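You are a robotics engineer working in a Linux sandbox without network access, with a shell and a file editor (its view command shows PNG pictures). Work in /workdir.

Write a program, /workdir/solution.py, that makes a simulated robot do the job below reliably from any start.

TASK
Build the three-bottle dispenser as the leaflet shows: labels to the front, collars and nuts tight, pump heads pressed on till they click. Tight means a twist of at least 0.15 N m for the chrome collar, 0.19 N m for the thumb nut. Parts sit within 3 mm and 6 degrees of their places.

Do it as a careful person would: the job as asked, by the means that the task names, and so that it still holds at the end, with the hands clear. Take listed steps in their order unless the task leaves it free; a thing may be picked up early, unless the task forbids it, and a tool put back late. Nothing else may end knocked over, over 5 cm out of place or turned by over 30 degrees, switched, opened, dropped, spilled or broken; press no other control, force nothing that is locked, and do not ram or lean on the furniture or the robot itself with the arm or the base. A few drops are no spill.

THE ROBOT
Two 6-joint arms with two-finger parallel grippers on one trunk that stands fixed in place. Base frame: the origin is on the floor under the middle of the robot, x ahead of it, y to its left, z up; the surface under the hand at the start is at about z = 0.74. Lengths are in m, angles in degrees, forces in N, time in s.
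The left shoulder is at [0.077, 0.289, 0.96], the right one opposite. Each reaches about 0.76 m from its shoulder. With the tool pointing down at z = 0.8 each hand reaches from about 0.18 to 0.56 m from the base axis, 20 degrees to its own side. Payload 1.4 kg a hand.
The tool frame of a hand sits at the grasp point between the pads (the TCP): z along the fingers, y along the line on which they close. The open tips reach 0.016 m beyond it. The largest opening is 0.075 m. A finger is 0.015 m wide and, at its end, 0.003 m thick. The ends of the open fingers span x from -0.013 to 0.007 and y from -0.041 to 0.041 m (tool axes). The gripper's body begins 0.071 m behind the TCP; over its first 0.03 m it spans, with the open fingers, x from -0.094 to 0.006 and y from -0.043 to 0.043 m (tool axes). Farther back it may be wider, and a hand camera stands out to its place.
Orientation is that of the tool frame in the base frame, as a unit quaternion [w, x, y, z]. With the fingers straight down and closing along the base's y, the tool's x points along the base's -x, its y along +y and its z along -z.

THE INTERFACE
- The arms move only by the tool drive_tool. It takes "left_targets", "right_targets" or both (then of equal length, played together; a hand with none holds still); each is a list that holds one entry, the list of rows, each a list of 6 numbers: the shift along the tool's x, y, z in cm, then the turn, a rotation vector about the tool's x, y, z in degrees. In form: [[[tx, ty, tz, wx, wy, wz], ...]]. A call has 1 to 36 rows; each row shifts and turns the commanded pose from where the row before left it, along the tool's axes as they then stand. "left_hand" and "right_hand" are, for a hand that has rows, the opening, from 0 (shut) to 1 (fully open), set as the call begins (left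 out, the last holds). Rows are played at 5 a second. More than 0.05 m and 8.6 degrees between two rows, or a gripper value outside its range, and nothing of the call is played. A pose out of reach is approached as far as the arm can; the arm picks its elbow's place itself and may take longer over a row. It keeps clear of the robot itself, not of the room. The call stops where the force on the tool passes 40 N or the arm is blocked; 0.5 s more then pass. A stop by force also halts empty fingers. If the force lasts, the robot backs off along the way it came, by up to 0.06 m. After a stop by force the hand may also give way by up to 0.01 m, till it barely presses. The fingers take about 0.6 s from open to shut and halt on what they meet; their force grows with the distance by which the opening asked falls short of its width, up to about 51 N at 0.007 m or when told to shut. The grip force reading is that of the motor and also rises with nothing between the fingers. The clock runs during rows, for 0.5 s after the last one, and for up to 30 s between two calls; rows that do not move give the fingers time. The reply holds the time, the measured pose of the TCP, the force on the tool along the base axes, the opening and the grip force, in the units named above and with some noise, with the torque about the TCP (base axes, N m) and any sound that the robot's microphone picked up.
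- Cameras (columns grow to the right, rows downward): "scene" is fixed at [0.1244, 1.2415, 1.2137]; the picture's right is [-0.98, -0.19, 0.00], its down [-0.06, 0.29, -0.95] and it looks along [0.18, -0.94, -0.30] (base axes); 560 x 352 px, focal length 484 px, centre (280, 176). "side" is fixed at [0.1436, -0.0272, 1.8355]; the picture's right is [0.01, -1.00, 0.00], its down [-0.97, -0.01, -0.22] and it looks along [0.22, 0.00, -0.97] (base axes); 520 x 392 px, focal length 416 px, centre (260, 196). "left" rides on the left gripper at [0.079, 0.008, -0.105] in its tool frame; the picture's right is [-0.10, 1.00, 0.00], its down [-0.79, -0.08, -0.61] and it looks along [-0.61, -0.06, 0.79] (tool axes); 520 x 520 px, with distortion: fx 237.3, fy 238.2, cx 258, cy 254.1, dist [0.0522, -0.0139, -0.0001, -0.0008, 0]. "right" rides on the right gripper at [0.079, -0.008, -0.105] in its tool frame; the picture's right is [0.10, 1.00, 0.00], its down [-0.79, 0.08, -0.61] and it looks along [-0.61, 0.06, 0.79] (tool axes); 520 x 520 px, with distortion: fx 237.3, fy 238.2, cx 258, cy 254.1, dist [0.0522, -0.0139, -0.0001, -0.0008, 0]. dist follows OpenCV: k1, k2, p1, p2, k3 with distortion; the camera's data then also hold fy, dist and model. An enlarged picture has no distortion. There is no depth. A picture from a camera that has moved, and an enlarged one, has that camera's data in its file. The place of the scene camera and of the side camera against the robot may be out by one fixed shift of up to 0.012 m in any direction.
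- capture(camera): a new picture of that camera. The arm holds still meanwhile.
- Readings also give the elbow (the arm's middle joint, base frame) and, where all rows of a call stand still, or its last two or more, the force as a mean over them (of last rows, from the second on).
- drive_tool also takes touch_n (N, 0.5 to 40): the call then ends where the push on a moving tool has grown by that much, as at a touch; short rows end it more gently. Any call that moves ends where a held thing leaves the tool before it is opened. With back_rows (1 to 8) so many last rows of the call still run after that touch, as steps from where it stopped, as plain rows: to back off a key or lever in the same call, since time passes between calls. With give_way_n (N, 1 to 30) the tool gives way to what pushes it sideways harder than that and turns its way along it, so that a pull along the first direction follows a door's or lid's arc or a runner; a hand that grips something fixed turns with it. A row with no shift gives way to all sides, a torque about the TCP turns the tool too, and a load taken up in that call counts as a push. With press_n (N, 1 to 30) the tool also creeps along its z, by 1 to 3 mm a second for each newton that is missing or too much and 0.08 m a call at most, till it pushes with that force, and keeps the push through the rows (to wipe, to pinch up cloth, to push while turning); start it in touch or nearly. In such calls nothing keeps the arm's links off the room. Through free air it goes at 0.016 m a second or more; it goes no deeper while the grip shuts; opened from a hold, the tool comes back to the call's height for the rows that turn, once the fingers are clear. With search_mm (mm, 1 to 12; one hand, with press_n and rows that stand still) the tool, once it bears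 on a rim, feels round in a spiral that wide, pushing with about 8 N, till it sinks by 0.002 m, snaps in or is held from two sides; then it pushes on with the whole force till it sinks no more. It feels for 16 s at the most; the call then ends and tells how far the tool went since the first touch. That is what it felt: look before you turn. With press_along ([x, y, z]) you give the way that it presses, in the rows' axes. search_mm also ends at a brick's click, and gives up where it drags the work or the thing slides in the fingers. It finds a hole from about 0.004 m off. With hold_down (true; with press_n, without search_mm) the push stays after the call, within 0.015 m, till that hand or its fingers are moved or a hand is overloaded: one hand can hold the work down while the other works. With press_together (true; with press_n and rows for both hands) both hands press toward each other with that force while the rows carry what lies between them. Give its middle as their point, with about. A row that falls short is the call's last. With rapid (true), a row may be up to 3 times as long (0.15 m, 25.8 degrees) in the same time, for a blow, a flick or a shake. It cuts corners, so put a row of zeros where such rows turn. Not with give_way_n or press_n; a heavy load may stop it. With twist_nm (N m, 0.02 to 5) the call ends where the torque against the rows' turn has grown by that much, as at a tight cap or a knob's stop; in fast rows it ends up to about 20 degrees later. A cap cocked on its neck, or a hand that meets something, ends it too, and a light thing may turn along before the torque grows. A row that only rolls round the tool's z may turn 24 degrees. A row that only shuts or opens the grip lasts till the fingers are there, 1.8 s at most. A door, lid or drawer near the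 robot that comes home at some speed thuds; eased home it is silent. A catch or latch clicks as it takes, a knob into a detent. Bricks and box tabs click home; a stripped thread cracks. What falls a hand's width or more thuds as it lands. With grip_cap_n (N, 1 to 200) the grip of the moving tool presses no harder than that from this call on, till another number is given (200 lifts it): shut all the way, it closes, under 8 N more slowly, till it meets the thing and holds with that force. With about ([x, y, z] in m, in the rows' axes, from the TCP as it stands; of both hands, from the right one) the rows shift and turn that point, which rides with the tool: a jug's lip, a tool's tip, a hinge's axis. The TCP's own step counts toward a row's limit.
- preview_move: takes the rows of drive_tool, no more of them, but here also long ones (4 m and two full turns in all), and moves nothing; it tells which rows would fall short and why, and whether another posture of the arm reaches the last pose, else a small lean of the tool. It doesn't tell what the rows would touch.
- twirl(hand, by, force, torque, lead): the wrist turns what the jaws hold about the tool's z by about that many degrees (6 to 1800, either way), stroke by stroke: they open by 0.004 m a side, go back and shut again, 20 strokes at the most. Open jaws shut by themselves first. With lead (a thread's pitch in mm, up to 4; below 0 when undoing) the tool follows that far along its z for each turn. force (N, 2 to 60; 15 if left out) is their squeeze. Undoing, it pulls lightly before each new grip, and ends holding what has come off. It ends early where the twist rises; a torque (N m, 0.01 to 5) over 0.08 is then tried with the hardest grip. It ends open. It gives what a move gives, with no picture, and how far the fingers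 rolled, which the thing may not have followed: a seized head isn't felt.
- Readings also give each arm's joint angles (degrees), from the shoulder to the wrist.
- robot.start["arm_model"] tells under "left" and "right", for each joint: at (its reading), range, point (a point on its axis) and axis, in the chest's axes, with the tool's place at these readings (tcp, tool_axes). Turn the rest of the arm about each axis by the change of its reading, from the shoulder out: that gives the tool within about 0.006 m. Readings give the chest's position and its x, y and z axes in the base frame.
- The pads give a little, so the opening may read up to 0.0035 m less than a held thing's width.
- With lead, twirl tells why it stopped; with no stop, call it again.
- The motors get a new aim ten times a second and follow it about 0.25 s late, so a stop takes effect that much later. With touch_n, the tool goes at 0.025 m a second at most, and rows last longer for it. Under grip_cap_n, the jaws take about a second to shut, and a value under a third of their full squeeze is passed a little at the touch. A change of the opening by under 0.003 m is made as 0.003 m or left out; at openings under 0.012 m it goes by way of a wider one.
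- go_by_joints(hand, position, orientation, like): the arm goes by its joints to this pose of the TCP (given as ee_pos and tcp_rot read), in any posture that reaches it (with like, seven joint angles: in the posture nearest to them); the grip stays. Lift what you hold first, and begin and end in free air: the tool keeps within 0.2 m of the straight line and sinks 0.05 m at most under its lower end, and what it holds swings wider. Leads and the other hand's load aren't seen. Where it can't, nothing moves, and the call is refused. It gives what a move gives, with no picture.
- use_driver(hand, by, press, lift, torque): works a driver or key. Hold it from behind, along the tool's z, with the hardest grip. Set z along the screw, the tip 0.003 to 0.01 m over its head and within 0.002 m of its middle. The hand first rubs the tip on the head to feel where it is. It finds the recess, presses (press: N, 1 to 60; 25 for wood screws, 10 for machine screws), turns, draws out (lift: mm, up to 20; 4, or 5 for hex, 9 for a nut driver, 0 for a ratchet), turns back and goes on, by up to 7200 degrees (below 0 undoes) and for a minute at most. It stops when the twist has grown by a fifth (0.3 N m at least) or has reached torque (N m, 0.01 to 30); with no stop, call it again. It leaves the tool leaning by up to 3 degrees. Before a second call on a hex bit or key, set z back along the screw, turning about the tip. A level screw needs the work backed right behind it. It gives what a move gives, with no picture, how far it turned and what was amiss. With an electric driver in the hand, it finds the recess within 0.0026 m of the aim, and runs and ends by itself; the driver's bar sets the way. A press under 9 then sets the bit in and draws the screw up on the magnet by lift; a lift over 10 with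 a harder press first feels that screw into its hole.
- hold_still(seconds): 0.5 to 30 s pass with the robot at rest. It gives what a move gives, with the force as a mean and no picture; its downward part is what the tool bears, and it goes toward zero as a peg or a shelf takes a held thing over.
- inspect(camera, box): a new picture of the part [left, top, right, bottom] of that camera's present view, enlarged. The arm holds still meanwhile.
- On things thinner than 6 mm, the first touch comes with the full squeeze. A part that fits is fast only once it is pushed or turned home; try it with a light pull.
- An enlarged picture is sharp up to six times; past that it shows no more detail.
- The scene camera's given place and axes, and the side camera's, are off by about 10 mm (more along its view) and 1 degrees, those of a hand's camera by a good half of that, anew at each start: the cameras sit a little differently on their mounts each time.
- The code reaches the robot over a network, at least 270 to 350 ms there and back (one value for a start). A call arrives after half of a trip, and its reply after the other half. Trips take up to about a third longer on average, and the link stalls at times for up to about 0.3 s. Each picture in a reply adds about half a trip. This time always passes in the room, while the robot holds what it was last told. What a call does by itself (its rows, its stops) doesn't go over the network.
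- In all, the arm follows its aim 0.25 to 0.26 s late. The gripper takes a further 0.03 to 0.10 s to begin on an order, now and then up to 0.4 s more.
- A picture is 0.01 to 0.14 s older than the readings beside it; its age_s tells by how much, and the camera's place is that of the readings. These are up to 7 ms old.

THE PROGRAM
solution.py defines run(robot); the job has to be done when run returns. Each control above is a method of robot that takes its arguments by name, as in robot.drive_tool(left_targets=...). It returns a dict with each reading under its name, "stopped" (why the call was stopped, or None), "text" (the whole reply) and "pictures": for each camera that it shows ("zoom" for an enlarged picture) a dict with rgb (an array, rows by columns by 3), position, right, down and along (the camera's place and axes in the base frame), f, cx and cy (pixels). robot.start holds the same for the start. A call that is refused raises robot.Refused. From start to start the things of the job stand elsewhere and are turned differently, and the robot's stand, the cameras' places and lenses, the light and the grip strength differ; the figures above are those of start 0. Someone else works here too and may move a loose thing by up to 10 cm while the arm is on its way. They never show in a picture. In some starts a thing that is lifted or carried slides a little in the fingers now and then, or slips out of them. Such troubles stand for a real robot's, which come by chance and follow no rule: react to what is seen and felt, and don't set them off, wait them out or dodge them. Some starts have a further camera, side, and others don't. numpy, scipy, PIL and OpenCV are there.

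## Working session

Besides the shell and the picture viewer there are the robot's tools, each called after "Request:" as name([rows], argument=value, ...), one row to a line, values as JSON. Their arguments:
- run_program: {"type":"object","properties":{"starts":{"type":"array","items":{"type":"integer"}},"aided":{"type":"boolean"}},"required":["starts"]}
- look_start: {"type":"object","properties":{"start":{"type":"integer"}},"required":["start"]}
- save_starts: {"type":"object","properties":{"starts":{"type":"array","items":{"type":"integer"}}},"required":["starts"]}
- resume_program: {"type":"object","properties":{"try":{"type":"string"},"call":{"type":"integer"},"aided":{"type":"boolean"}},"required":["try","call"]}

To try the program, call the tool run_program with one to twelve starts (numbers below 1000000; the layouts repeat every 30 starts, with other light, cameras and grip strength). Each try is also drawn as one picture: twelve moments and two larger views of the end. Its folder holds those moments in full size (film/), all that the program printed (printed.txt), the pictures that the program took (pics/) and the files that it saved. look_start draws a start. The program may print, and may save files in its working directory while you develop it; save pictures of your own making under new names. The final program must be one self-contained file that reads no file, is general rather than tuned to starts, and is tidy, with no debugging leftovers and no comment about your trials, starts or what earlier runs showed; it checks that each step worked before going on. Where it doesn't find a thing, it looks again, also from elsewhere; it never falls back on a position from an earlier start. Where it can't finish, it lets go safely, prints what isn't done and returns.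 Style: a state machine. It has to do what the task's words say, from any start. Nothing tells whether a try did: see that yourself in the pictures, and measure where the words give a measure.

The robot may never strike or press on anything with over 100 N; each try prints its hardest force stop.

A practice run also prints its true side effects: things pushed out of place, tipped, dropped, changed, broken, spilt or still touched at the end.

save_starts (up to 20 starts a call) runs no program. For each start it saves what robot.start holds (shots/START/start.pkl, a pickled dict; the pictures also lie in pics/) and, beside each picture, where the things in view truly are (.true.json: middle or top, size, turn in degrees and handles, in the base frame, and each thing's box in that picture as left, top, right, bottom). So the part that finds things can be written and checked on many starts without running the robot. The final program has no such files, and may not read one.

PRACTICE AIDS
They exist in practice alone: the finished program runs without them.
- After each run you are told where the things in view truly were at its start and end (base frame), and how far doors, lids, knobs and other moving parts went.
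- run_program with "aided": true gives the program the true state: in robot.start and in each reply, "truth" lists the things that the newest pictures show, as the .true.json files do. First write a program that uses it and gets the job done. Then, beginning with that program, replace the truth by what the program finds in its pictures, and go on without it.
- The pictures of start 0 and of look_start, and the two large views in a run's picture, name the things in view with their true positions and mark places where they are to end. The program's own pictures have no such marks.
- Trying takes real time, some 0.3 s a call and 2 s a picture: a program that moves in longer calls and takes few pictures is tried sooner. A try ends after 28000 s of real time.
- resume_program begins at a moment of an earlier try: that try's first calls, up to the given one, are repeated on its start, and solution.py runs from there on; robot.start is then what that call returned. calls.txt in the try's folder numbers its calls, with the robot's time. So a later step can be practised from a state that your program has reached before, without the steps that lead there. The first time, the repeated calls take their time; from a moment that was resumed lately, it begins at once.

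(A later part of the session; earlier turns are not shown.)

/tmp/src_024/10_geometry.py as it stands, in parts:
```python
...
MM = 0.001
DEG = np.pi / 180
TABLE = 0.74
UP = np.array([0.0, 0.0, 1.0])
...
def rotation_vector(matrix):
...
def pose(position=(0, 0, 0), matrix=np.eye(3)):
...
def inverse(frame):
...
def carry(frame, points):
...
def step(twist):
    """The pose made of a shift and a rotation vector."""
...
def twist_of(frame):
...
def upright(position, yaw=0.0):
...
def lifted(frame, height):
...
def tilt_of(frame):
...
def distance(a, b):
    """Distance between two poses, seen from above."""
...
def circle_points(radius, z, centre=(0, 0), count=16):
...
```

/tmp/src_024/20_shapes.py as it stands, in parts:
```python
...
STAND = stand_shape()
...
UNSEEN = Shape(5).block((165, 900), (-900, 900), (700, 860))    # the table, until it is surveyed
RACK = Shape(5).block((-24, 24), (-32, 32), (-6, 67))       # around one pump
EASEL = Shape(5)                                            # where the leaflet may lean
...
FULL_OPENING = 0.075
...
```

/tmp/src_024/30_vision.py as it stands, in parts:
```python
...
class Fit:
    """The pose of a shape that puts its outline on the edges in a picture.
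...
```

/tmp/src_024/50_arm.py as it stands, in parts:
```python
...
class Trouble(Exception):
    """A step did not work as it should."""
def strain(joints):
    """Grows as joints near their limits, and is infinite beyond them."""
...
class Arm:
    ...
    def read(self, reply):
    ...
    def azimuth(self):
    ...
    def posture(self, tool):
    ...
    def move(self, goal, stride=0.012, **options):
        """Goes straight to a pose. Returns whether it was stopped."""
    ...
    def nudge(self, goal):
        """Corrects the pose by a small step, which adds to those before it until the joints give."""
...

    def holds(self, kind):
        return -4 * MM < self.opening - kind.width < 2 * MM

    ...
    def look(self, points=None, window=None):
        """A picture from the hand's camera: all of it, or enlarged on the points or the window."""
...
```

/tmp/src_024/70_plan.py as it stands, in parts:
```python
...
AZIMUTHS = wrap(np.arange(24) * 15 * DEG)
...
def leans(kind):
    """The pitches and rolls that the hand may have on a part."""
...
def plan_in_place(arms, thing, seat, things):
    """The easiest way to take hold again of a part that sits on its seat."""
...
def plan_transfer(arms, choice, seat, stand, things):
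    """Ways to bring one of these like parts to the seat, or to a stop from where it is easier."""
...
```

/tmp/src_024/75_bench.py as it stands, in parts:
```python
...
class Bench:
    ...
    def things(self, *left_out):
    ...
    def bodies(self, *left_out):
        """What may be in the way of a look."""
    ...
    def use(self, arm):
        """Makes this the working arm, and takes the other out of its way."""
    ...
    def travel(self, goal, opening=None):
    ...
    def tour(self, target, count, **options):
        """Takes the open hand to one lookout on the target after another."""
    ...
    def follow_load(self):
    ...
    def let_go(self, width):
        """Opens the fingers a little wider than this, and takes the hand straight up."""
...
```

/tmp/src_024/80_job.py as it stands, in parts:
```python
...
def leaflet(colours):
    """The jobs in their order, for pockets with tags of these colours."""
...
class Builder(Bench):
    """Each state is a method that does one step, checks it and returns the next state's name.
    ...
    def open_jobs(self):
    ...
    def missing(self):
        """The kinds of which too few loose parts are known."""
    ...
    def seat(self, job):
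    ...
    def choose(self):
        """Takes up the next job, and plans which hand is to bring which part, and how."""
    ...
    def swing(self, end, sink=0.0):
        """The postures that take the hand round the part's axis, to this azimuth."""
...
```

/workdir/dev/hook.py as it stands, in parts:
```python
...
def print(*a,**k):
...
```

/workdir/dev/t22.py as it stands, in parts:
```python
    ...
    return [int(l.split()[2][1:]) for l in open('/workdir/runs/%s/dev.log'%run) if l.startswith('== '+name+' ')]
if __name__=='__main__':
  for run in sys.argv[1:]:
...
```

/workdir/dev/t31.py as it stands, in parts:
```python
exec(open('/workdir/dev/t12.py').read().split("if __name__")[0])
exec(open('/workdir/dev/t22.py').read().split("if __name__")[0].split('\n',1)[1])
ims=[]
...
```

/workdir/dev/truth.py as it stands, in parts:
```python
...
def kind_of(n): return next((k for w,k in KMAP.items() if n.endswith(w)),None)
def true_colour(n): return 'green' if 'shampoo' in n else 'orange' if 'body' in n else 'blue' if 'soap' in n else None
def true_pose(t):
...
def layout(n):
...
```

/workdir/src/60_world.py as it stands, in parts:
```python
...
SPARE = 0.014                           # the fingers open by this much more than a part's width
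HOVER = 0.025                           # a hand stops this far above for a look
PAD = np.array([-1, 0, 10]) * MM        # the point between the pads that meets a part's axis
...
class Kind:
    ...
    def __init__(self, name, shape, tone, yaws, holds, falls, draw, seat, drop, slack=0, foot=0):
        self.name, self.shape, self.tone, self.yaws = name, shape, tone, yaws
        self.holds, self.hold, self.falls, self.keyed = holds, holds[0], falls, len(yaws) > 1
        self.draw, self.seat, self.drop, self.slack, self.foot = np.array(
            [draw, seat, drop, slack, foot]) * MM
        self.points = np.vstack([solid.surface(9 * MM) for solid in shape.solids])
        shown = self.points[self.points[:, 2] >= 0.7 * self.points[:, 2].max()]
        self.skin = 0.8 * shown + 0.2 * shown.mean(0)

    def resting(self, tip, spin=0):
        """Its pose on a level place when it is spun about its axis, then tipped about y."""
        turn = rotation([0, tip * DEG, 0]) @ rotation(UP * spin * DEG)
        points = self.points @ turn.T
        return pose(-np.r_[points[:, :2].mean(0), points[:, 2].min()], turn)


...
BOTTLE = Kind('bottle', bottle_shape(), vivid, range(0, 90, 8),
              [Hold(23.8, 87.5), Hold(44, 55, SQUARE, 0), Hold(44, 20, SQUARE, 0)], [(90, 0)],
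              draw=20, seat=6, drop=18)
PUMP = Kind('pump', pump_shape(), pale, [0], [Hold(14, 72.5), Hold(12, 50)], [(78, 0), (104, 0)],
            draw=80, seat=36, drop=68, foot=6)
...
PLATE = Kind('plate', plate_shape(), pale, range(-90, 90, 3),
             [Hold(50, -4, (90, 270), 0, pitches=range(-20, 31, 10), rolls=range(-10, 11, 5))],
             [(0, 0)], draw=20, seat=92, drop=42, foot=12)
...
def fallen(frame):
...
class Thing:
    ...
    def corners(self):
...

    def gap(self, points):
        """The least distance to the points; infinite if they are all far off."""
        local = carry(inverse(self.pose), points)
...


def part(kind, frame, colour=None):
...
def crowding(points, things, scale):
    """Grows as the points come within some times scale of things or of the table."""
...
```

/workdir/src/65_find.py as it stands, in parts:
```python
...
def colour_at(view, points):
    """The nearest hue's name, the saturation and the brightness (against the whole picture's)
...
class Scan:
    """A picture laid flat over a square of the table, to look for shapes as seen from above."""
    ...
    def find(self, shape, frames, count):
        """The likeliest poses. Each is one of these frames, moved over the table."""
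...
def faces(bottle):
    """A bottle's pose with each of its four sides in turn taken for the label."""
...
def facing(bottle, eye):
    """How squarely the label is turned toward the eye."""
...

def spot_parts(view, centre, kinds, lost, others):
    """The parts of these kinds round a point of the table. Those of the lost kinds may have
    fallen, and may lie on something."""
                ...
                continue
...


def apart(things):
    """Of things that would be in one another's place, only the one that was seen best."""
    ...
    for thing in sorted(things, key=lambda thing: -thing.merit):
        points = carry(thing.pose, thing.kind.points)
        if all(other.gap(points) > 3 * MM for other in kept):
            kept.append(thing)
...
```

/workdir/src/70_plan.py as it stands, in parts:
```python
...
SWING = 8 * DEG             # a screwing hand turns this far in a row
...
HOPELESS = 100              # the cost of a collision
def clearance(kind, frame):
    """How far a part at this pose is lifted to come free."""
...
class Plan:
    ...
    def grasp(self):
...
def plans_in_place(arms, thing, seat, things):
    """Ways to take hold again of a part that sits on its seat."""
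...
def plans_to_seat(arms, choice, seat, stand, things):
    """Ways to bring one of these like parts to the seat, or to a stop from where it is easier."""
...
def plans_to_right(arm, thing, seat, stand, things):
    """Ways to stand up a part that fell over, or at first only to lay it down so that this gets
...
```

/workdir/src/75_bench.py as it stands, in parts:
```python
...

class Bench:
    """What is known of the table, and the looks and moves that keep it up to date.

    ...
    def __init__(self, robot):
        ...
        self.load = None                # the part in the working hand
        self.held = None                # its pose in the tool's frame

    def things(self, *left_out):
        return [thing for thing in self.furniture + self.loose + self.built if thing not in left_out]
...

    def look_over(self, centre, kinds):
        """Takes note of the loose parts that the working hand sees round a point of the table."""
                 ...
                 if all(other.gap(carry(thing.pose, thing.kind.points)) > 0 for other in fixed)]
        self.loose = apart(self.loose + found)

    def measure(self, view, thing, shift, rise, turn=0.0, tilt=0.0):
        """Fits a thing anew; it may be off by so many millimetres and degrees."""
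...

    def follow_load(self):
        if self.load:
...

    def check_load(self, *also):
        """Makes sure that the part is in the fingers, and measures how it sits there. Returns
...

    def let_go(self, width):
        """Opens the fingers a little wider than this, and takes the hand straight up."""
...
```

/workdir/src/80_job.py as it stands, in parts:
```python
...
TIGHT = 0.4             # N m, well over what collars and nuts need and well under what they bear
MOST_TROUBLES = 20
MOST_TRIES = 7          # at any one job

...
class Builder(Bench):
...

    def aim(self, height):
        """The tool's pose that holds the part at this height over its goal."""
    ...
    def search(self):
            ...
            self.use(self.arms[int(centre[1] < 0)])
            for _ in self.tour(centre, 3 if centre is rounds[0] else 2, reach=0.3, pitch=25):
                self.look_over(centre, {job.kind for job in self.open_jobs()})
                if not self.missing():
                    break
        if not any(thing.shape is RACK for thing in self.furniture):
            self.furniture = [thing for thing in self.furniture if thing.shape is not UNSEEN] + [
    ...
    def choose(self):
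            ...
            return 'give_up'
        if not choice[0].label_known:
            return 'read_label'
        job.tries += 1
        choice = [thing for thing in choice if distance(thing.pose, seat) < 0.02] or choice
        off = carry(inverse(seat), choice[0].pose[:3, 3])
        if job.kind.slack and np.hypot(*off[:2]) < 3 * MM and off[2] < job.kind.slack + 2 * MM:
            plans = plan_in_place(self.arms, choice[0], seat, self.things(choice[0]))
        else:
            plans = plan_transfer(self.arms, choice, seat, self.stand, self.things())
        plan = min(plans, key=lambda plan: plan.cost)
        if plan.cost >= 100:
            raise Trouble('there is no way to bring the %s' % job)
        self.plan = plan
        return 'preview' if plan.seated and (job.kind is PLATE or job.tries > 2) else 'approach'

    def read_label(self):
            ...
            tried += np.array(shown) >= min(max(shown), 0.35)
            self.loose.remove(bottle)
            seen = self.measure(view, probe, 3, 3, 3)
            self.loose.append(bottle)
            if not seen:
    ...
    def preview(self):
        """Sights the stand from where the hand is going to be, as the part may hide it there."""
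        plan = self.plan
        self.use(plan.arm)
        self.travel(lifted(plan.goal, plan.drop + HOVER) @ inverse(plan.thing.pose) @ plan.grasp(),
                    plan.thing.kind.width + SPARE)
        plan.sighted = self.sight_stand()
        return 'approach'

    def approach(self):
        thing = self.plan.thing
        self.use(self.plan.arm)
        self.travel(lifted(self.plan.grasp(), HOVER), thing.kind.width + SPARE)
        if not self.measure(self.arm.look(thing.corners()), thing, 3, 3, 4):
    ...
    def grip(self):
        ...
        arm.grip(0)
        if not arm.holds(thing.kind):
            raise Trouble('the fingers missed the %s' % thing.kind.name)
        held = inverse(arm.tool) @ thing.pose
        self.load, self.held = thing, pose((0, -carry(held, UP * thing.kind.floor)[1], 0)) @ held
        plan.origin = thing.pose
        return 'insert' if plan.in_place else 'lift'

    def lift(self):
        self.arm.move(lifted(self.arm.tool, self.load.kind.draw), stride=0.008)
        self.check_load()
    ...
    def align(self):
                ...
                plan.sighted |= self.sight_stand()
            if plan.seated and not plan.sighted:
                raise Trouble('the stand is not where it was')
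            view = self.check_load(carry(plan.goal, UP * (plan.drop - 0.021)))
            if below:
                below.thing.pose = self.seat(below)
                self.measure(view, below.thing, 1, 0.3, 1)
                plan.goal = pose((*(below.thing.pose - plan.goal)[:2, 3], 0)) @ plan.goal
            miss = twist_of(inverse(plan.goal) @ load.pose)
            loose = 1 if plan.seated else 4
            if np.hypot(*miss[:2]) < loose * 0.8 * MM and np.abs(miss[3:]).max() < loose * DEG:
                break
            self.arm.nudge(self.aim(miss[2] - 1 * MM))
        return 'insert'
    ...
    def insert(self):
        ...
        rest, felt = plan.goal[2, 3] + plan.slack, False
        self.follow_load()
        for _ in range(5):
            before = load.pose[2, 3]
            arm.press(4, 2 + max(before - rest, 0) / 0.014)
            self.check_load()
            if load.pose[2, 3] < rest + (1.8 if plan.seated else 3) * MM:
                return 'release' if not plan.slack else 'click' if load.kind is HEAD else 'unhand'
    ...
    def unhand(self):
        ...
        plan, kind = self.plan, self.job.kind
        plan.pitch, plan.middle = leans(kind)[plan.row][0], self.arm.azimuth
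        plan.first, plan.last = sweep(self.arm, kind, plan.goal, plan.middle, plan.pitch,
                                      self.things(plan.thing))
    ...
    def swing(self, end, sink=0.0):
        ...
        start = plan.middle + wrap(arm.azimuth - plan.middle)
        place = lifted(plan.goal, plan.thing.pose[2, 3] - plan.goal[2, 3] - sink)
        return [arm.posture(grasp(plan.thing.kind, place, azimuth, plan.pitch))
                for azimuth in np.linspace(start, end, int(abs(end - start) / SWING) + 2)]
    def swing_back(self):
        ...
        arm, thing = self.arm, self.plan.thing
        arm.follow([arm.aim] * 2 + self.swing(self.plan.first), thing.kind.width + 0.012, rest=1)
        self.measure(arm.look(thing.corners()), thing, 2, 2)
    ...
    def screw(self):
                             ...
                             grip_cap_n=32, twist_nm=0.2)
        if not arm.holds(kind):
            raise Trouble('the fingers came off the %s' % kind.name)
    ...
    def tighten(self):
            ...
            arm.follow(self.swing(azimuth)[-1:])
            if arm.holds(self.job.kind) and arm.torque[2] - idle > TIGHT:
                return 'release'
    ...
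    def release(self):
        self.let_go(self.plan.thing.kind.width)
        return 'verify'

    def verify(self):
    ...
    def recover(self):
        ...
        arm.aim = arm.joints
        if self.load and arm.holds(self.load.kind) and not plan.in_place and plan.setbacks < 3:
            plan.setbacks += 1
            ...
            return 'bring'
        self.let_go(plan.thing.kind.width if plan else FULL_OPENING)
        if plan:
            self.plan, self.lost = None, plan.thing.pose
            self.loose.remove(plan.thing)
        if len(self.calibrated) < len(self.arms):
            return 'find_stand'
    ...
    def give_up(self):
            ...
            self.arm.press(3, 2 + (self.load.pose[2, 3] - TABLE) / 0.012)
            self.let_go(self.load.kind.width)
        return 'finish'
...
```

View /workdir/pics/m.png

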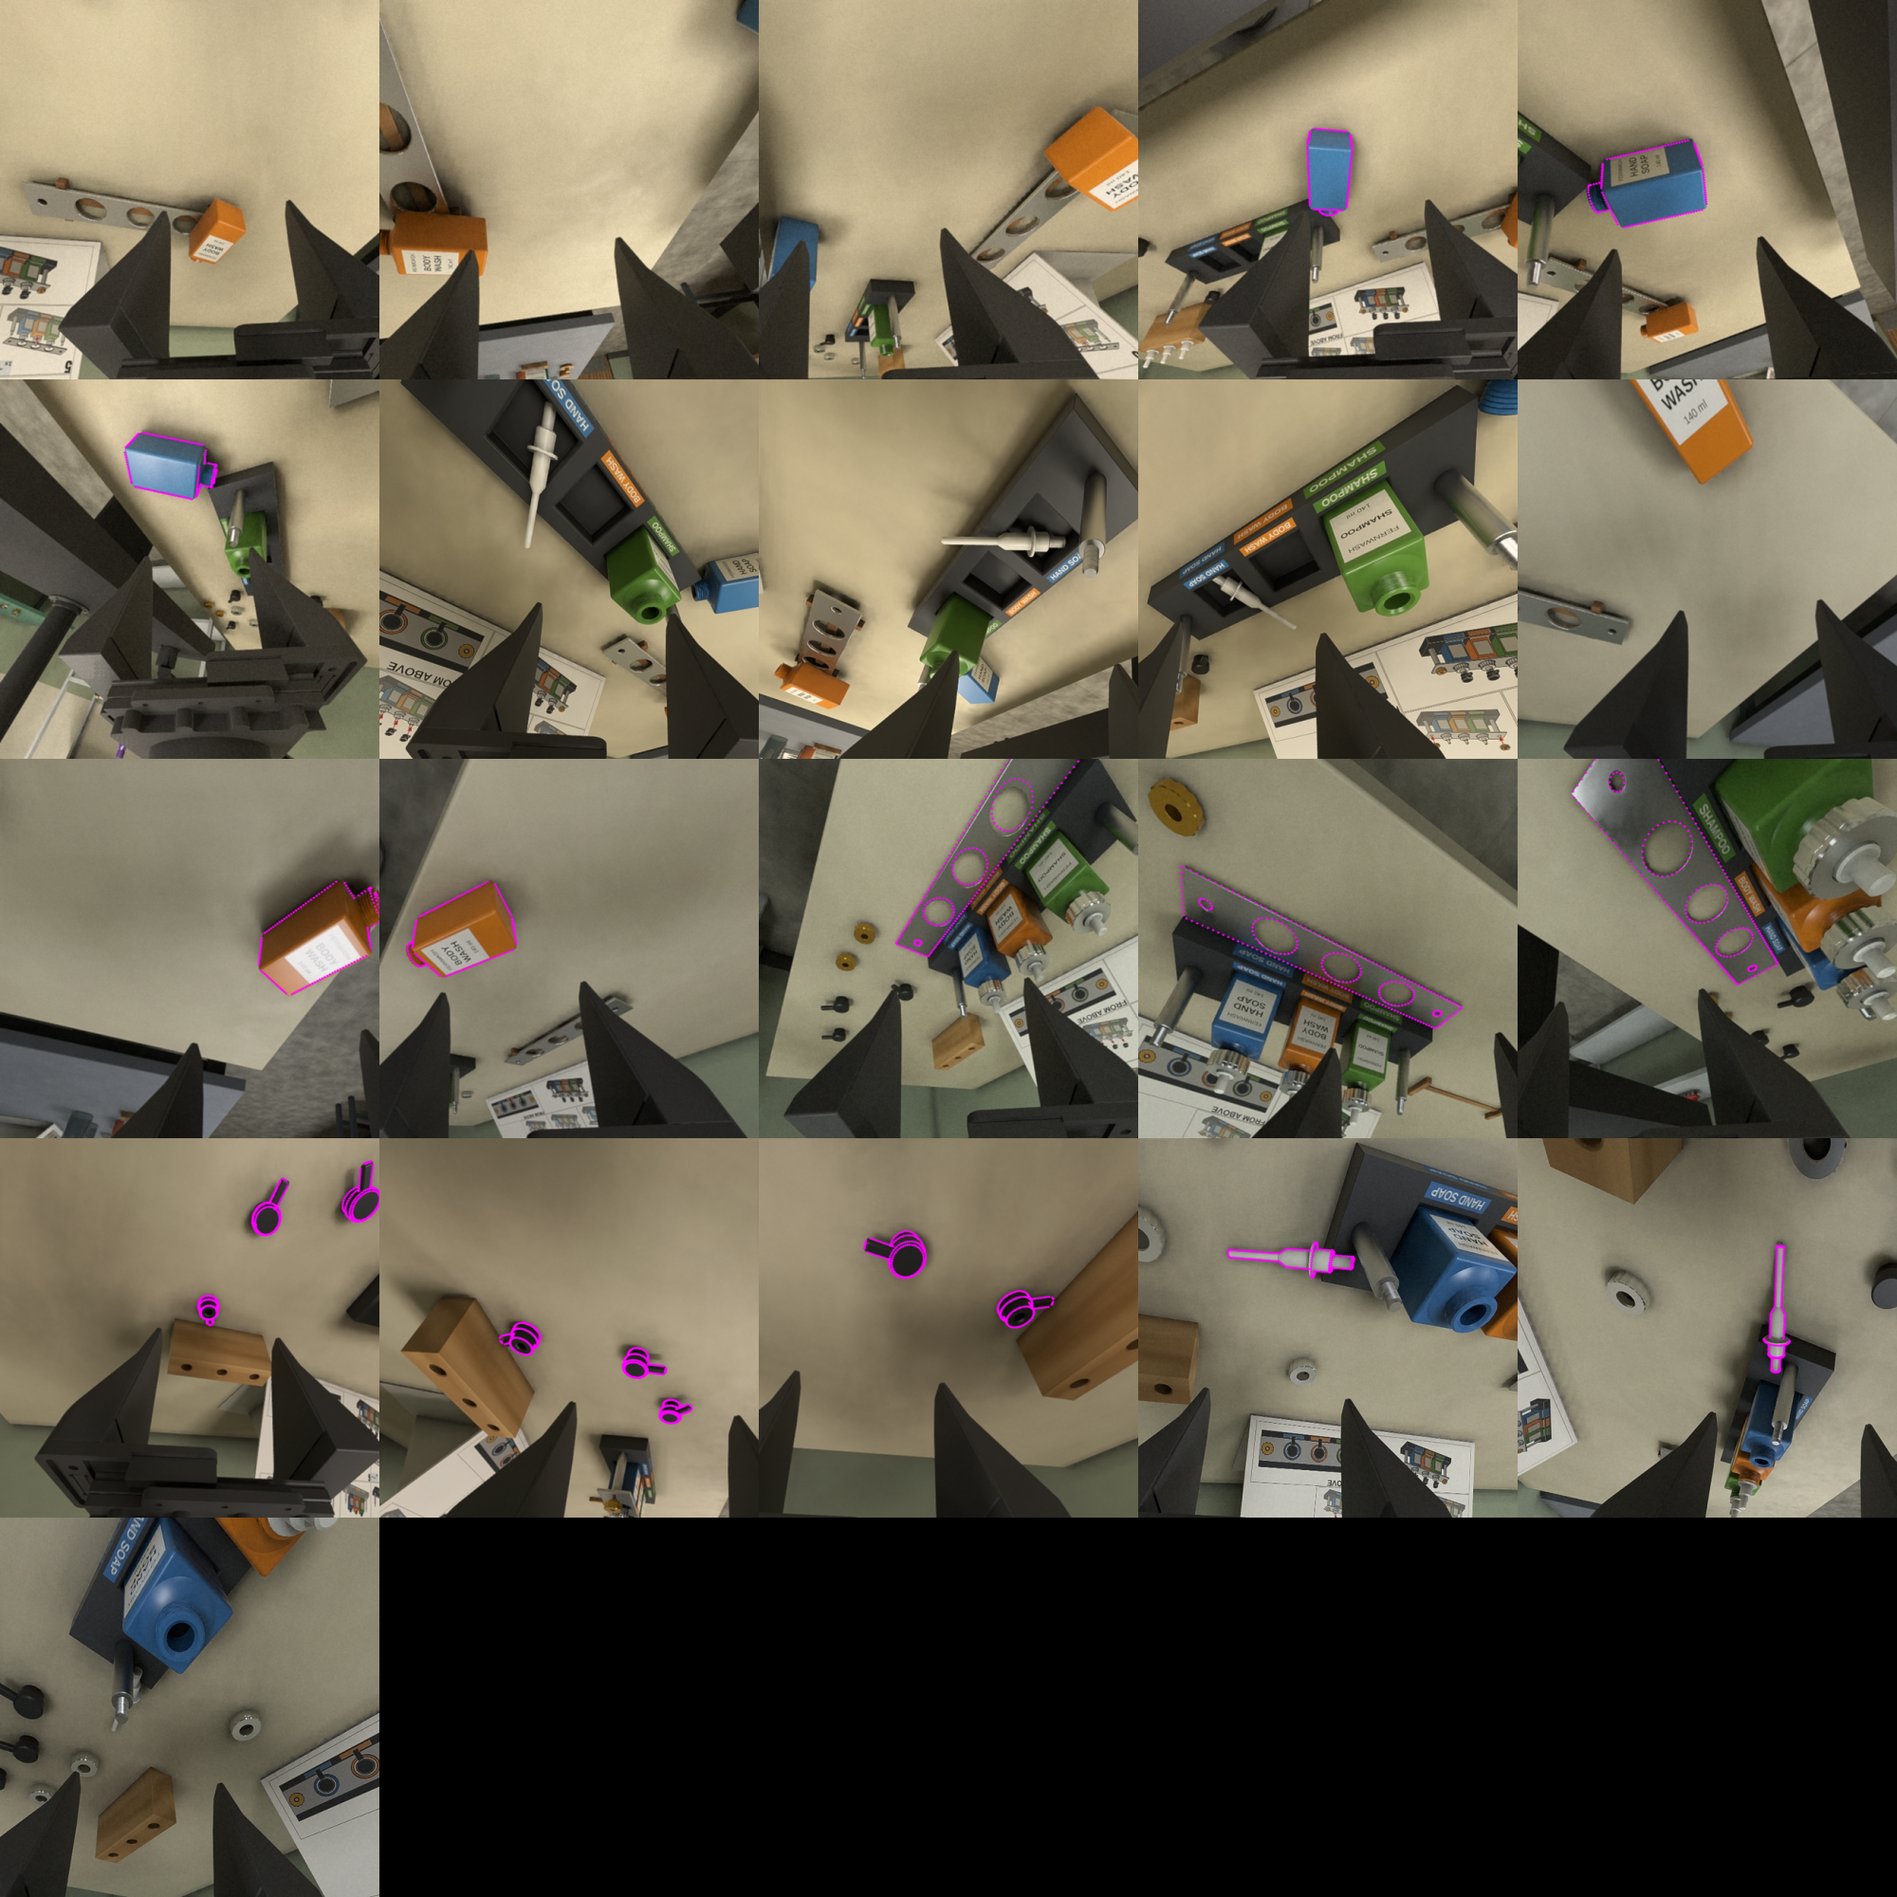

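```bash
cd /workdir && python3 - <<'E'
s=open('src/65_find.py').read()
a=s.index('def spot_parts');b=s.index('def apart')
s=s[:a]+'''def as_laid_out(kind):
    """The poses to try for a part that stands as it was laid out, and how far off they may be."""
    return ([upright(UP * (TABLE + kind.foot), yaw * DEG) for yaw in kind.yaws],
            np.array([2 * MM, 2 * MM, 2 * MM, 0, 0, 4 * DEG * kind.keyed]))


def as_dropped(kind, level):
    """The like for each way in which it may have come to rest about this high over the table."""
    loosely = np.array([4 * MM, 4 * MM, 8 * MM, 7 * DEG, 7 * DEG, 4 * DEG])
    ways = [([upright(UP * (TABLE + level), yaw * DEG) @ kind.resting(tip, spin)
              for yaw in (range(0, 360, 6) if tip % 180 else kind.yaws)], loosely)
            for tip, spin in kind.falls]
    if not kind.foot:
        frames, spread = as_laid_out(kind)
        ways.append(([lifted(frame, level) for frame in frames], np.where(spread, loosely, 0)))
    return ways


def spot_parts(scan, kind, ways, others):
    """The parts of a kind that a scan shows, at rest in one of these ways."""
    view, found = scan.view, []
    for frames, spread in ways:
        for guess in scan.find(kind.shape, frames, 8):
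            colour, saturation, value = colour_at(view, carry(guess, kind.skin))
            if not kind.tone(saturation, value):
                continue
            if kind is BOTTLE:
                guess = min(faces(guess), key=lambda face: facing(face, view.pose[:3, 3]))
            rack = [(guess, RACK.solids)] if kind is PUMP and not fallen(guess) else []
            fit = Fit(view, kind.shape, guess, spread, others + rack, carry(guess, kind.middle))
            if fit.quality > 0.64 and fit.share > (0.45 if rack else 0.75):
                found.append(part(kind, fit.pose, colour if kind is BOTTLE else None))
                found[-1].merit = fit.quality ** 2 * fit.count * fit.share
    return found


'''+s[b:]
open('src/65_find.py','w').write(s)
s=open('src/60_world.py').read()
s=s.replace('''        shown = self.points[''','''        self.middle = (self.points.min(0) + self.points.max(0)) / 2
        shown = self.points[''')
s=s.replace('''        points = self.points @ turn.T
        return pose(-np.r_[points[:, :2].mean(0), points[:, 2].min()], turn)''','''        return pose(-np.r_[turn[:2] @ self.middle, (self.points @ turn[2]).min()], turn)''')
s=s.replace('''    def gap(self, points):
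        """The least distance to the points; infinite''','''    def points(self, scale=1.0):
        """Points all over a part, or inside it."""
        return carry(self.pose, self.kind.middle + scale * (self.kind.points - self.kind.middle))

    def gap(self, points):
        """The least distance to the points; infinite''')
open('src/60_world.py','w').write(s)
s=open('src/65_find.py').read()
s=s.replace('''        points = carry(thing.pose, thing.kind.points)
        if all(other.gap(points) > 3 * MM for other in kept):''','''        if all(other.gap(thing.points()) > 3 * MM for other in kept):''')
open('src/65_find.py','w').write(s)

s=open('src/50_arm.py').read()
s=s.replace('''    def holds(self, kind):
        return -4 * MM < self.opening - kind.width < 2 * MM''','''    def holds(self, width):
        return -4 * MM < self.opening - width < 2 * MM''')
open('src/50_arm.py','w').write(s)

s=open('src/75_bench.py').read()
a=s.index('    def look_over');b=s.index('    def follow_load')
s=s[:a]+'''    def stands_free(self, thing, others):
        """Whether a part can be where it seems: borne by something, and inside of nothing."""
        others = [other for other in others if other.shape not in (UNSEEN, EASEL) or other.shape is EASEL]
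        lowest = thing.points()[:, 2].min() - TABLE
        return (all(other.gap(thing.points(0.6)) > 0 for other in others if other.shape is not RACK)
                and (lowest < thing.kind.foot + 7 * MM
                     or any(other.gap(thing.points()) < 7 * MM for other in others)))

    def look_over(self, centre, kinds):
        """Takes note of the parts that stand round a point of the table as they were laid out."""
        scan = Scan(self.arm.look(centre + circle_points(0.14, 0.02)), centre, 0.17, 1.5 * MM)
        found = [thing for kind in kinds
                 for thing in spot_parts(scan, kind, [as_laid_out(kind)], self.bodies(*self.loose))
                 if self.stands_free(thing, self.things(*self.loose))]
        self.loose = apart(self.loose + found)
        return scan

    def strays(self, scan, kind):
        """The parts of a kind, not known yet, that a scan shows lying in any way."""
        for levels in ([0.003], [0.028, 0.06, 0.092]):
            ways = [as_laid_out(kind)] + [way for level in levels for way in as_dropped(kind, level)]
            found = [thing for thing in spot_parts(scan, kind, ways, self.bodies())
                     if self.stands_free(thing, self.things())]
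            if found:
                break
        return found

    def examine(self, stray):
        """Looks at a stray part from close by and from several sides, to see how it lies."""
        kind, centre = stray.kind, carry(stray.pose, stray.kind.middle)
        views, guesses = [], [stray]
        self.furniture.append(stray)
        try:
            for _ in self.tour(centre, 3, reach=0.2 if kind is not PLATE else 0.3):
                views.append(self.arm.look(centre + 1.6 * (stray.corners() - centre)))
        finally:
            self.furniture.remove(stray)
        for view in views:
            guesses += self.strays(Scan(view, centre, 0.02, 1.5 * MM), kind)
        for guess in guesses:
            fits = [self.refit(view, guess, 2, 2, 2) for view in views]
            guess.merit = (sum(fit.quality * fit.share for fit in fits)
                           / (sum(fit.share for fit in fits) + 0.2))
        best = max(guesses, key=lambda guess: guess.merit)
        if best.merit > 0.6:
            best.merit = np.inf
            self.loose.append(best)

    def refit(self, view, thing, shift, rise, turn=0.0, tilt=0.0):
        """A part's fit in a picture; it may be off by so many millimetres and degrees."""
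        if fallen(thing.pose):
            turn = tilt = max(turn, 2)
        elif not thing.kind.keyed:
            turn = 0
        spread = np.array([shift * MM, shift * MM, rise * MM, tilt * DEG, tilt * DEG, turn * DEG])
        pivot = carry(thing.pose, thing.kind.middle) if fallen(thing.pose) else None
        return Fit(view, thing.shape, thing.pose, spread, self.bodies(thing), pivot)

    def measure(self, view, thing, *leeway):
        """Corrects a part's pose by a picture. Returns whether the part was made out."""
        fit = self.refit(view, thing, *leeway)
        if fit.quality > 0.6:
            thing.pose = fit.pose
        return fit.quality > 0.6

'''+s[b:]
a=s.index('    def check_load');b=s.index('    def let_go')
s=s[:a]+'''    def holding(self):
        return self.load is not None and self.arm.holds(self.width)

    def check_load(self, *also):
        """Makes sure that the part is in the fingers, and measures how it sits there. Returns
        the picture, which also shows the given points."""
        load = self.load
        if not self.holding():
            raise Trouble('the %s is not in the fingers' % load.kind.name)
        self.follow_load()
        view = self.arm.look(np.vstack([load.corners(), *also]))
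        self.follow_load()
        tool, others = self.arm.tool, self.bodies(load)
        spread = np.kron(np.eye(2), tool[:3, :3]) * np.r_[
            np.array([1.5, 0.5, 1.5]) * MM, np.array([0.7, 3, 1.5]) * DEG]

        def fit_after(slide):
            return Fit(view, load.shape, tool @ step(slide) @ self.held, spread, others, carry(tool, PAD))

        fit = fit_after(np.zeros(6))
        if fit.quality < 0.8:
            slid = max(map(fit_after, SLIDES), key=lambda other: other.quality * other.share ** 0.3)
            fit = slid if slid.quality > fit.quality + 0.07 else fit
        if fit.quality > 0.6:
            self.held, load.pose = inverse(tool) @ fit.pose, fit.pose
        return view

'''+s[b:]
s=s.replace('''        self.held = None                # its pose in the tool's frame
''','''        self.held = None                # its pose in the tool's frame
        self.width = 0.0                # and its width between the fingers
''')
s=s.replace('''class Bench:''','''SLIDES = ([np.array([x, 0, z, 0, 0, 0]) * MM for x in range(-24, 25, 6) for z in (0, 6)]
          + [np.array([0, 0, 0, 0, turn, 0]) * DEG for turn in (-30, -20, -10, 10, 20, 30)])


class Bench:''')
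s=s.replace("others = [other for other in others if other.shape not in (UNSEEN, EASEL) or other.shape is EASEL]","others = [other for other in others if other.shape is not UNSEEN]")
open('src/75_bench.py','w').write(s)
E
python3 - <<'E'
s=open('/workdir/src/80_job.py').read()
def rep(a,b,n=1):
    global s
    assert s.count(a)>=1,a
    s=s.replace(a,b)
rep('MOST_TRIES = 7 ','MOST_TRIES = 10')
rep('MOST_TROUBLES = 20','MOST_TROUBLES = 25')
rep('''            for _ in self.tour(centre, 3 if centre is rounds[0] else 2, reach=0.3, pitch=25):
                self.look_over(centre, {job.kind for job in self.open_jobs()})
                if not self.missing():
                    break
''','''            for _ in self.tour(centre, 3 if centre is rounds[0] else 2, reach=0.32, pitch=25):
                scan = Scan(self.arm.look(centre + circle_points(0.17, 0.02)), centre, 0.2, 1.5 * MM)
                for kind in self.missing():
                    for stray in apart(self.strays(scan, kind))[:2]:
                        if kind in self.missing():
                            self.examine(stray)
                if not self.missing():
                    break
''')
rep('''        if not choice[0].label_known:
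            return 'read_label'
        job.tries += 1
        choice = [thing for thing in choice if distance(thing.pose, seat) < 0.02] or choice
        off = carry(inverse(seat), choice[0].pose[:3, 3])
        if job.kind.slack and np.hypot(*off[:2]) < 3 * MM and off[2] < job.kind.slack + 2 * MM:
            plans = plan_in_place(self.arms, choice[0], seat, self.things(choice[0]))
        else:
            plans = plan_transfer(self.arms, choice, seat, self.stand, self.things())
        plan = min(plans, key=lambda plan: plan.cost)
        if plan.cost >= 100:
            raise Trouble('there is no way to bring the %s' % job)
        self.plan = plan
''','''        choice = ([thing for thing in choice if distance(thing.pose, seat) < 0.02]
                  or [thing for thing in choice if fallen(thing.pose)] or choice)
        thing, off = choice[0], carry(inverse(seat), choice[0].pose[:3, 3])
        if fallen(thing.pose):
            plans = [plan for arm in self.arms
                     for plan in plans_to_right(arm, thing, seat, self.stand, self.things())]
        elif not thing.label_known:
            return 'read_label'
        elif job.kind.slack and np.hypot(*off[:2]) < 3 * MM and off[2] < job.kind.slack + 2 * MM:
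            plans = plans_in_place(self.arms, thing, seat, self.things(thing))
        else:
            plans = plans_to_seat(self.arms, choice, seat, self.stand, self.things())
        job.tries += 1
        plans = [plan for plan in plans if plan.cost < HOPELESS]
        if not plans:
            self.forget(thing)
            raise Trouble('there is no way to bring the %s' % job)
        plan = self.plan = min(plans, key=lambda plan: plan.cost)
''')
rep('''        self.loose.remove(bottle)
        self.lost = bottle.pose
        raise''','''        self.forget(bottle)
        raise''')
rep('''    def aim(self, height):''','''    def forget(self, thing):
        """Has the next search look for this part anew."""
        self.loose.remove(thing)
        self.lost = pose(carry(thing.pose, thing.kind.middle))

    def aim(self, height):''')
rep('''                    plan.thing.kind.width + SPARE)
        plan.sighted''','''                    plan.hold.width + SPARE)
        plan.sighted''')
rep('''self.travel(lifted(self.plan.grasp(), HOVER), thing.kind.width + SPARE)''','''self.travel(lifted(self.plan.grasp(), HOVER), self.plan.hold.width + SPARE)''')
rep('''        if not arm.holds(thing.kind):
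            raise Trouble('the fingers missed the %s' % thing.kind.name)
        held = inverse(arm.tool) @ thing.pose
        self.load, self.held = thing, pose((0, -carry(held, UP * thing.kind.floor)[1], 0)) @ held
        plan.origin = thing.pose
''','''        if not arm.holds(plan.hold.width):
            raise Trouble('the fingers missed the %s' % thing.kind.name)
        held = inverse(arm.tool) @ thing.pose
        self.held = pose((0, -carry(held, (-plan.hold.ahead, 0, plan.hold.floor))[1], 0)) @ held
        self.load, self.width, plan.origin = thing, plan.hold.width, thing.pose
''')
rep('''        self.arm.move(lifted(self.arm.tool, self.load.kind.draw), stride=0.008)''','''        self.arm.move(lifted(self.arm.tool, clearance(self.load.kind, self.plan.origin)), stride=0.008)''')
rep('''            if plan.seated and not plan.sighted:
                raise Trouble('the stand is not where it was')
            view = self.check_load(carry(plan.goal, UP * (plan.drop - 0.021)))
            if below:
                below.thing.pose = self.seat(below)
                self.measure(view, below.thing, 1, 0.3, 1)
                plan.goal = pose((*(below.thing.pose - plan.goal)[:2, 3], 0)) @ plan.goal
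''','''            view = self.check_load(plan.goal[:3, 3] + UP * (plan.drop - 0.021))
            if below:
                below.thing.pose = self.seat(below)
                leeway = (1, 0.3, 1) if plan.sighted else (3, 2, 1)
                plan.sighted |= self.measure(view, below.thing, *leeway)
                plan.goal = pose((*(below.thing.pose - plan.goal)[:2, 3], 0)) @ plan.goal
            if plan.seated and not plan.sighted:
                raise Trouble('the stand is not where it was')
''')
rep('''            miss = twist_of(inverse(plan.goal) @ load.pose)
            loose = 1 if plan.seated else 4
            if np.hypot(*miss[:2]) < loose * 0.8 * MM and np.abs(miss[3:]).max() < loose * DEG:
                break
            self.arm.nudge(self.aim(miss[2] - 1 * MM))''','''            turn = rotation_vector(inverse(plan.goal) @ load.pose)
            loose = 1 if plan.seated else 4
            if distance(plan.goal, load.pose) < loose * 0.8 * MM and np.abs(turn).max() < loose * DEG:
                break
            self.arm.nudge(self.aim(load.pose[2, 3] - plan.goal[2, 3] - 1 * MM))''')
rep("(1.8 if plan.seated else 3) * MM","(1.8 if plan.seated else 5) * MM")
rep("leans(kind)[plan.row][0], self.arm.azimuth","plan.hold.leans[plan.row, 0], self.arm.azimuth")
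rep('''        place = lifted(plan.goal, plan.thing.pose[2, 3] - plan.goal[2, 3] - sink)
        return [arm.posture(grasp(plan.thing.kind, place, azimuth, plan.pitch))''','''        place = pose((*plan.goal[:2, 3], plan.thing.pose[2, 3] - sink))
        return [arm.posture(place @ plan.hold.tool(azimuth, plan.pitch))''')
rep("self.swing(self.plan.first), thing.kind.width + 0.012","self.swing(self.plan.first), self.width + 0.012")
rep("if not arm.holds(kind):","if not arm.holds(self.width):")
rep("if arm.holds(self.job.kind) and","if arm.holds(self.width) and")
rep('''        self.let_go(self.plan.thing.kind.width)
        return 'verify'
''','''        plan = self.plan
        self.let_go(self.width)
        if plan.seated or not fallen(plan.origin):
            return 'verify'
        self.plan = None
        self.forget(plan.thing)
        return 'search'
''')
rep("if self.load and arm.holds(self.load.kind) and not plan.in_place","if self.holding() and not plan.in_place")
rep('''        self.let_go(plan.thing.kind.width if plan else FULL_OPENING)
        if plan:
            self.plan, self.lost = None, plan.thing.pose
            self.loose.remove(plan.thing)
''','''        self.follow_load()
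        self.let_go(plan.hold.width if plan else FULL_OPENING)
        if plan:
            self.plan = None
            self.forget(plan.thing)
''')
rep("self.let_go(self.load.kind.width)","self.let_go(self.width)")
open('/workdir/src/80_job.py','w').write(s)
s=open('/workdir/src/70_plan.py').read()
s+='''

def sweep(arm, hold, seat, azimuth, pitch, things):
    """How far the hand can swing round a screwed part, either way from this azimuth."""
    def free(angle):
        tool = pose(seat[:3, 3]) @ hold.tool(angle, pitch)
        return (max(strain(arm.posture(lifted(tool, rise))) for rise in (0, 0.012)) < 0.9
                and crowding(carry(tool, hold.hand), things, 4 * MM) < 0.6)

    ends = []
    for way in (1, -1):
        count = next((count for count in range(3, 12)
                      if not free(azimuth + way * (count + 1) * SWING)), 12)
        ends.append(azimuth + way * count * SWING)
    return ends
'''
open('/workdir/src/70_plan.py','w').write(s)
s=open('/workdir/src/80_job.py').read()
rep("sweep(self.arm, kind, plan.goal","sweep(self.arm, plan.hold, plan.goal")
open('/workdir/src/80_job.py','w').write(s)
s=open('/workdir/src/75_bench.py').read()
rep('''        self.loose = apart(self.loose + found)
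        return scan
''','''        self.loose = apart(self.loose + found)
''')
open('/workdir/src/75_bench.py','w').write(s)
E
grep -n "\.width\|\.floor" src/*.py | grep -v "hold\.\|self\.width"; ls dev/t2[0-6].py; head -30 dev/t20.py
```

```text
src/60_world.py:30:        height = self.floor + (6 * abs(np.cos(pitch)) + 7 * abs(np.sin(pitch))) * MM
dev/t20.py
dev/t21.py
dev/t22.py
dev/t23.py
dev/t24.py
dev/t25.py
dev/t26.py
import sys,glob,pickle,numpy as np
for run in sys.argv[1:]:
    known=[];first=True
    for f in sorted(glob.glob('/workdir/runs/%s/v/*.pkl'%run)):
        d=pickle.load(open(f,'rb'))
        for t in d['truth']:
            c=np.array(t['centre'])
            if t['foot_top_z'][0]<.753 and not any(n==t['name'] and np.linalg.norm(c-o)<.012 for n,o in known):
                known.append((t['name'],c))
                if d['state'] not in('find_stand','calibrate','survey','verify','insert','check_stand','dropped','grip','lift'): print(run,f[-8:-4],d['state'],t['name'],c,t['tilt'])
```

```bash
cd /workdir && cat > dev/t32.py <<'E'
exec(open('/workdir/dev/t22.py').read().split("if __name__")[0])
class R:
    class Refused(Exception): pass
def fake(n):
    r=R();r.start=pickle.load(open('/workdir/shots/%d/start.pkl'%n,'rb'));b=Builder(r)
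    L=[]
    for t in layout(n):
        if not any(o['name']==t['name'] and np.linalg.norm(np.subtract(o['centre'],t['centre']))<.01 for o in L): L.append(t)
    st=[t for t in L if 'stand' in t['name']]
    if not st: return None
    b.stand=Thing(STAND,upright((*st[0]['centre'][:2],TABLE)));b.jobs=leaflet(['green','orange','blue'])
    b.loose=[part(kind_of(t['name']),true_pose(t),true_colour(t['name']) if 'bottle' in t['name'] else None) for t in L if kind_of(t['name'])]
    for t in b.loose: t.label_known=True
    b.furniture=[b.deck,b.stand,Thing(EASEL,b.stand.pose)]+[Thing(RACK,t.pose) for t in b.loose if t.kind is PUMP]
    for a in b.arms:
        def arrive(goal,rise=0,way=None,opening=None,a=a):
            a.aim=a.joints=a.posture(goal);a.opening=opening or a.opening
        a.arrive=arrive
    return b
def step_job(b):
    t0=time.time();st=b.choose();dt=time.time()-t0;p=b.plan;th=p.thing
    b.use(p.arm);b.travel(lifted(p.grasp(),HOVER),p.hold.width+SPARE);a=b.arm
    a.arrive(p.grasp());a.opening=p.hold.width;b.load,b.held=th,inverse(a.tool)@th.pose;a.arrive(lifted(a.tool,clearance(th.kind,th.pose)))
    b.travel(b.aim(p.drop+.006));a.arrive(lifted(b.aim(0),.04));b.load=None;th.pose=p.goal
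    if p.seated: b.loose.remove(th);b.built.append(th);b.job.thing=th;th.pose=b.seat(b.job)
    return '%s%s%d/%d%s:%.0f%s'%(th.kind.name[0],a.side[0].upper(),round(p.hold.leans[p.row,0]/DEG),round(AZIMUTHS[p.column]/DEG),'h%d'%th.kind.holds.index(p.hold) if p.hold is not th.kind.hold else '',p.cost,'' if p.seated else '>%.0f'%(tilt_of(p.goal)/DEG))+('(%.0fs)'%dt if dt>8 else '')
if __name__=='__main__':
  for n in map(int,sys.argv[1:]):
    b=fake(n)
    if not b: print(n,'no stand');continue
    out=[]
    while b.open_jobs():
        j=b.open_jobs()[0]
        if not any(map(j.takes,b.loose)): j.thing=1;out.append('-');continue
        try: out.append(step_job(b))
        except Trouble as e: out.append('!!%s'%e);b.load=None;j.thing=1
    print(n,' '.join(out),flush=True)
E
export OMP_NUM_THREADS=1 OPENBLAS_NUM_THREADS=1; (python3 dev/t32.py 0 1 2 3 4 5 6 7 8 9 > /tmp/a.txt 2>&1 & python3 dev/t32.py 10 11 12 13 14 15 16 17 18 19 > /tmp/b.txt 2>&1; wait); cat /tmp/a.txt /tmp/b.txt
```

```text
0 bL8/-45:0 bL8/-60:0 bL8/-75:0 pR23/60:2 pR23/75:2 pR16/90:2 cL23/-75:3 cR16/-105:3 cR8/-120:3 pL0/-90:6 nL16/-60:3 nR-10/30:3 hR23/30:1 hR8/30:2 hR-10/-30:2
1 bL16/-15:1 bL23/0:1 bL30/-30:1 pR42/15:4 pR36/0:3 pR36/0:4 cR8/60:6>0 cL23/-45:3 cR36/-15:5 cR30/120:4 !!there is no way to bring the plate at 0 mm nL23/165:2 nR23/45:2 hL23/30:2 hR36/30:2 hR30/30:1
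2 no stand
3 bL8/-45:0 bL16/-75:0 bR16/75:0 pR23/45:2 pR23/-45:2 pR23/45:3 cR23/15:3 cR16/30:3 cR8/75:3 pL10/-90:6 nL16/-120:3 nR8/-105:3 hR23/30:1 hR16/30:1 hR8/-30:1
4 bL8/0:0 bL8/-30:0 bL8/-75:0 pR36/60:3 pR30/75:3 pR23/45:3 cL16/-30:4 cR30/-90:4 cR16/-15:4 pL0/-90:6 nL8/-105:3 nR16/75:3 hL16/-15:1 hL23/-30:1 hR23/30:1
5 bL8/-45:0 bL8/0:0 bL16/-15:0 pR30/45:3 pR23/0:2 pR23/45:3 cR30/-90:4 cR23/-15:4 cR36/-30:4 pL10/-90:6 nL16/-165:3 nR16/15:3 hR30/30:1 hR30/0:2 hR-10/150:2
6 bL0/-120:0 bL8/-30:0 bL8/0:1 pR23/-75:2 pR16/-60:2 pR8/90:2 cR16/-60:3 cR8/-45:3 cR8/60:3 pL10/-90:6 nL-20/45:4 nR-10/-45:3 hR16/30:2 hR-10/150:2 hR36/15:3
7 bL16/-45:0 bL-10/75:2 bL23/-45:1 pR30/0:3 pR30/0:3 pR30/0:3 cR30/-180:4 cR23/15:4 cR23/-15:4 pL10/-90:7 nL23/-45:3 nR16/-60:3 hL16/-30:1 hR23/30:1 hR16/30:1
8 bL8/-45:0 bL16/-90:1 bL23/-60:1 pR36/0:3 pR30/0:3 pR30/0:3 cR36/-15:5 cR30/135:4 cR36/0:5 pL10/-90:7 nL16/-30:3 nR16/-60:3 hL30/-30:2 hR30/30:1 hR23/30:1
9 bL0/60:1 bL0/-120:0 bL8/-15:0 pR30/75:3 pR23/75:2 pR23/75:2 cL23/-45:3 cR23/-165:4 cR8/105:4 pL0/-90:6 nL16/-90:3 !!no clear way for the right hand !!no clear way for the left hand !!no clear way for the left hand hR-10/150:1
10 bL16/-45:0 bL16/-45:1 bL23/-45:1 pR30/0:3 pR30/0:3 pR30/0:3 cR30/0:4 cR23/-105:4 cR30/-30:4 pL10/-90:7 nL16/-105:3 nR16/-15:3 hR30/30:1 hR23/30:1 hR16/30:1
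11 bL16/0:0 bL16/-30:0 bL23/15:1 pR36/0:3 pR30/0:3 pR30/0:3 cR36/15:5 cR36/150:5 cR42/0:5 pL10/-90:7 nL23/-60:3 nR16/0:3 hL30/-15:1 hR30/30:1 hR23/30:1
12 bL8/-45:0 bL8/0:0 bL16/-75:0 pR30/45:3 pR23/0:2 pR23/45:3 !!no clear way for the left hand cR23/30:4 cR16/15:3 pL10/-90:6 nL8/75:3 nR16/45:3 hR30/30:2 hR23/30:1 hR16/30:1
13 bL8/-45:0 bL8/-60:0 bL8/-15:0 pR36/60:3 pR30/75:3 pR23/45:3 cL36/-45:5 cR36/15:5 cL42/-180:7 pL0/-90:6 nL8/-90:3 nL16/-75:3 hL8/15:1 hL23/-30:1 hR23/30:1
14 bL8/-45:0 bL8/-30:0 bL8/-15:0 pR36/60:3 pR30/75:3 pR23/45:3 cL23/-30:3 cR30/0:4 cL42/-120:6 pL0/-90:6 nL8/-105:2 nL16/-105:3 hL16/-15:1 hR30/30:1 hR16/30:2
15 no stand
16 bL0/-120:0 bL16/-45:0 bL23/-60:1 pR23/45:2 pR23/-45:2 pR23/45:3 cR23/0:3 cR23/-30:3 !!there is no way to bring the collar at -62 mm pL10/-90:6 nL16/0:3 nR0/75:3 hR23/30:1 hR16/15:1 hL30/-30:1
17 bL8/-45:0 bL8/-30:0 bL16/-45:0 pR30/45:3 pR23/0:2 pR23/45:3 cR30/75:4 cR23/-15:4 cR30/-15:4 pL10/-90:6 nL23/-45:3 nR16/45:3 hL23/-30:1 hR23/15:1 hL-20/-150:2
18 bL8/-45:0 bL8/-75:0 bL16/-30:0 pR30/45:3 pR23/0:2 pR23/45:3 cR30/-15:4 cR30/0:4 cR30/-45:4 pL10/-90:6 nL8/-90:3 nR16/-150:3 hL23/0:1 hR23/30:1 hR16/15:1
19 no stand
```

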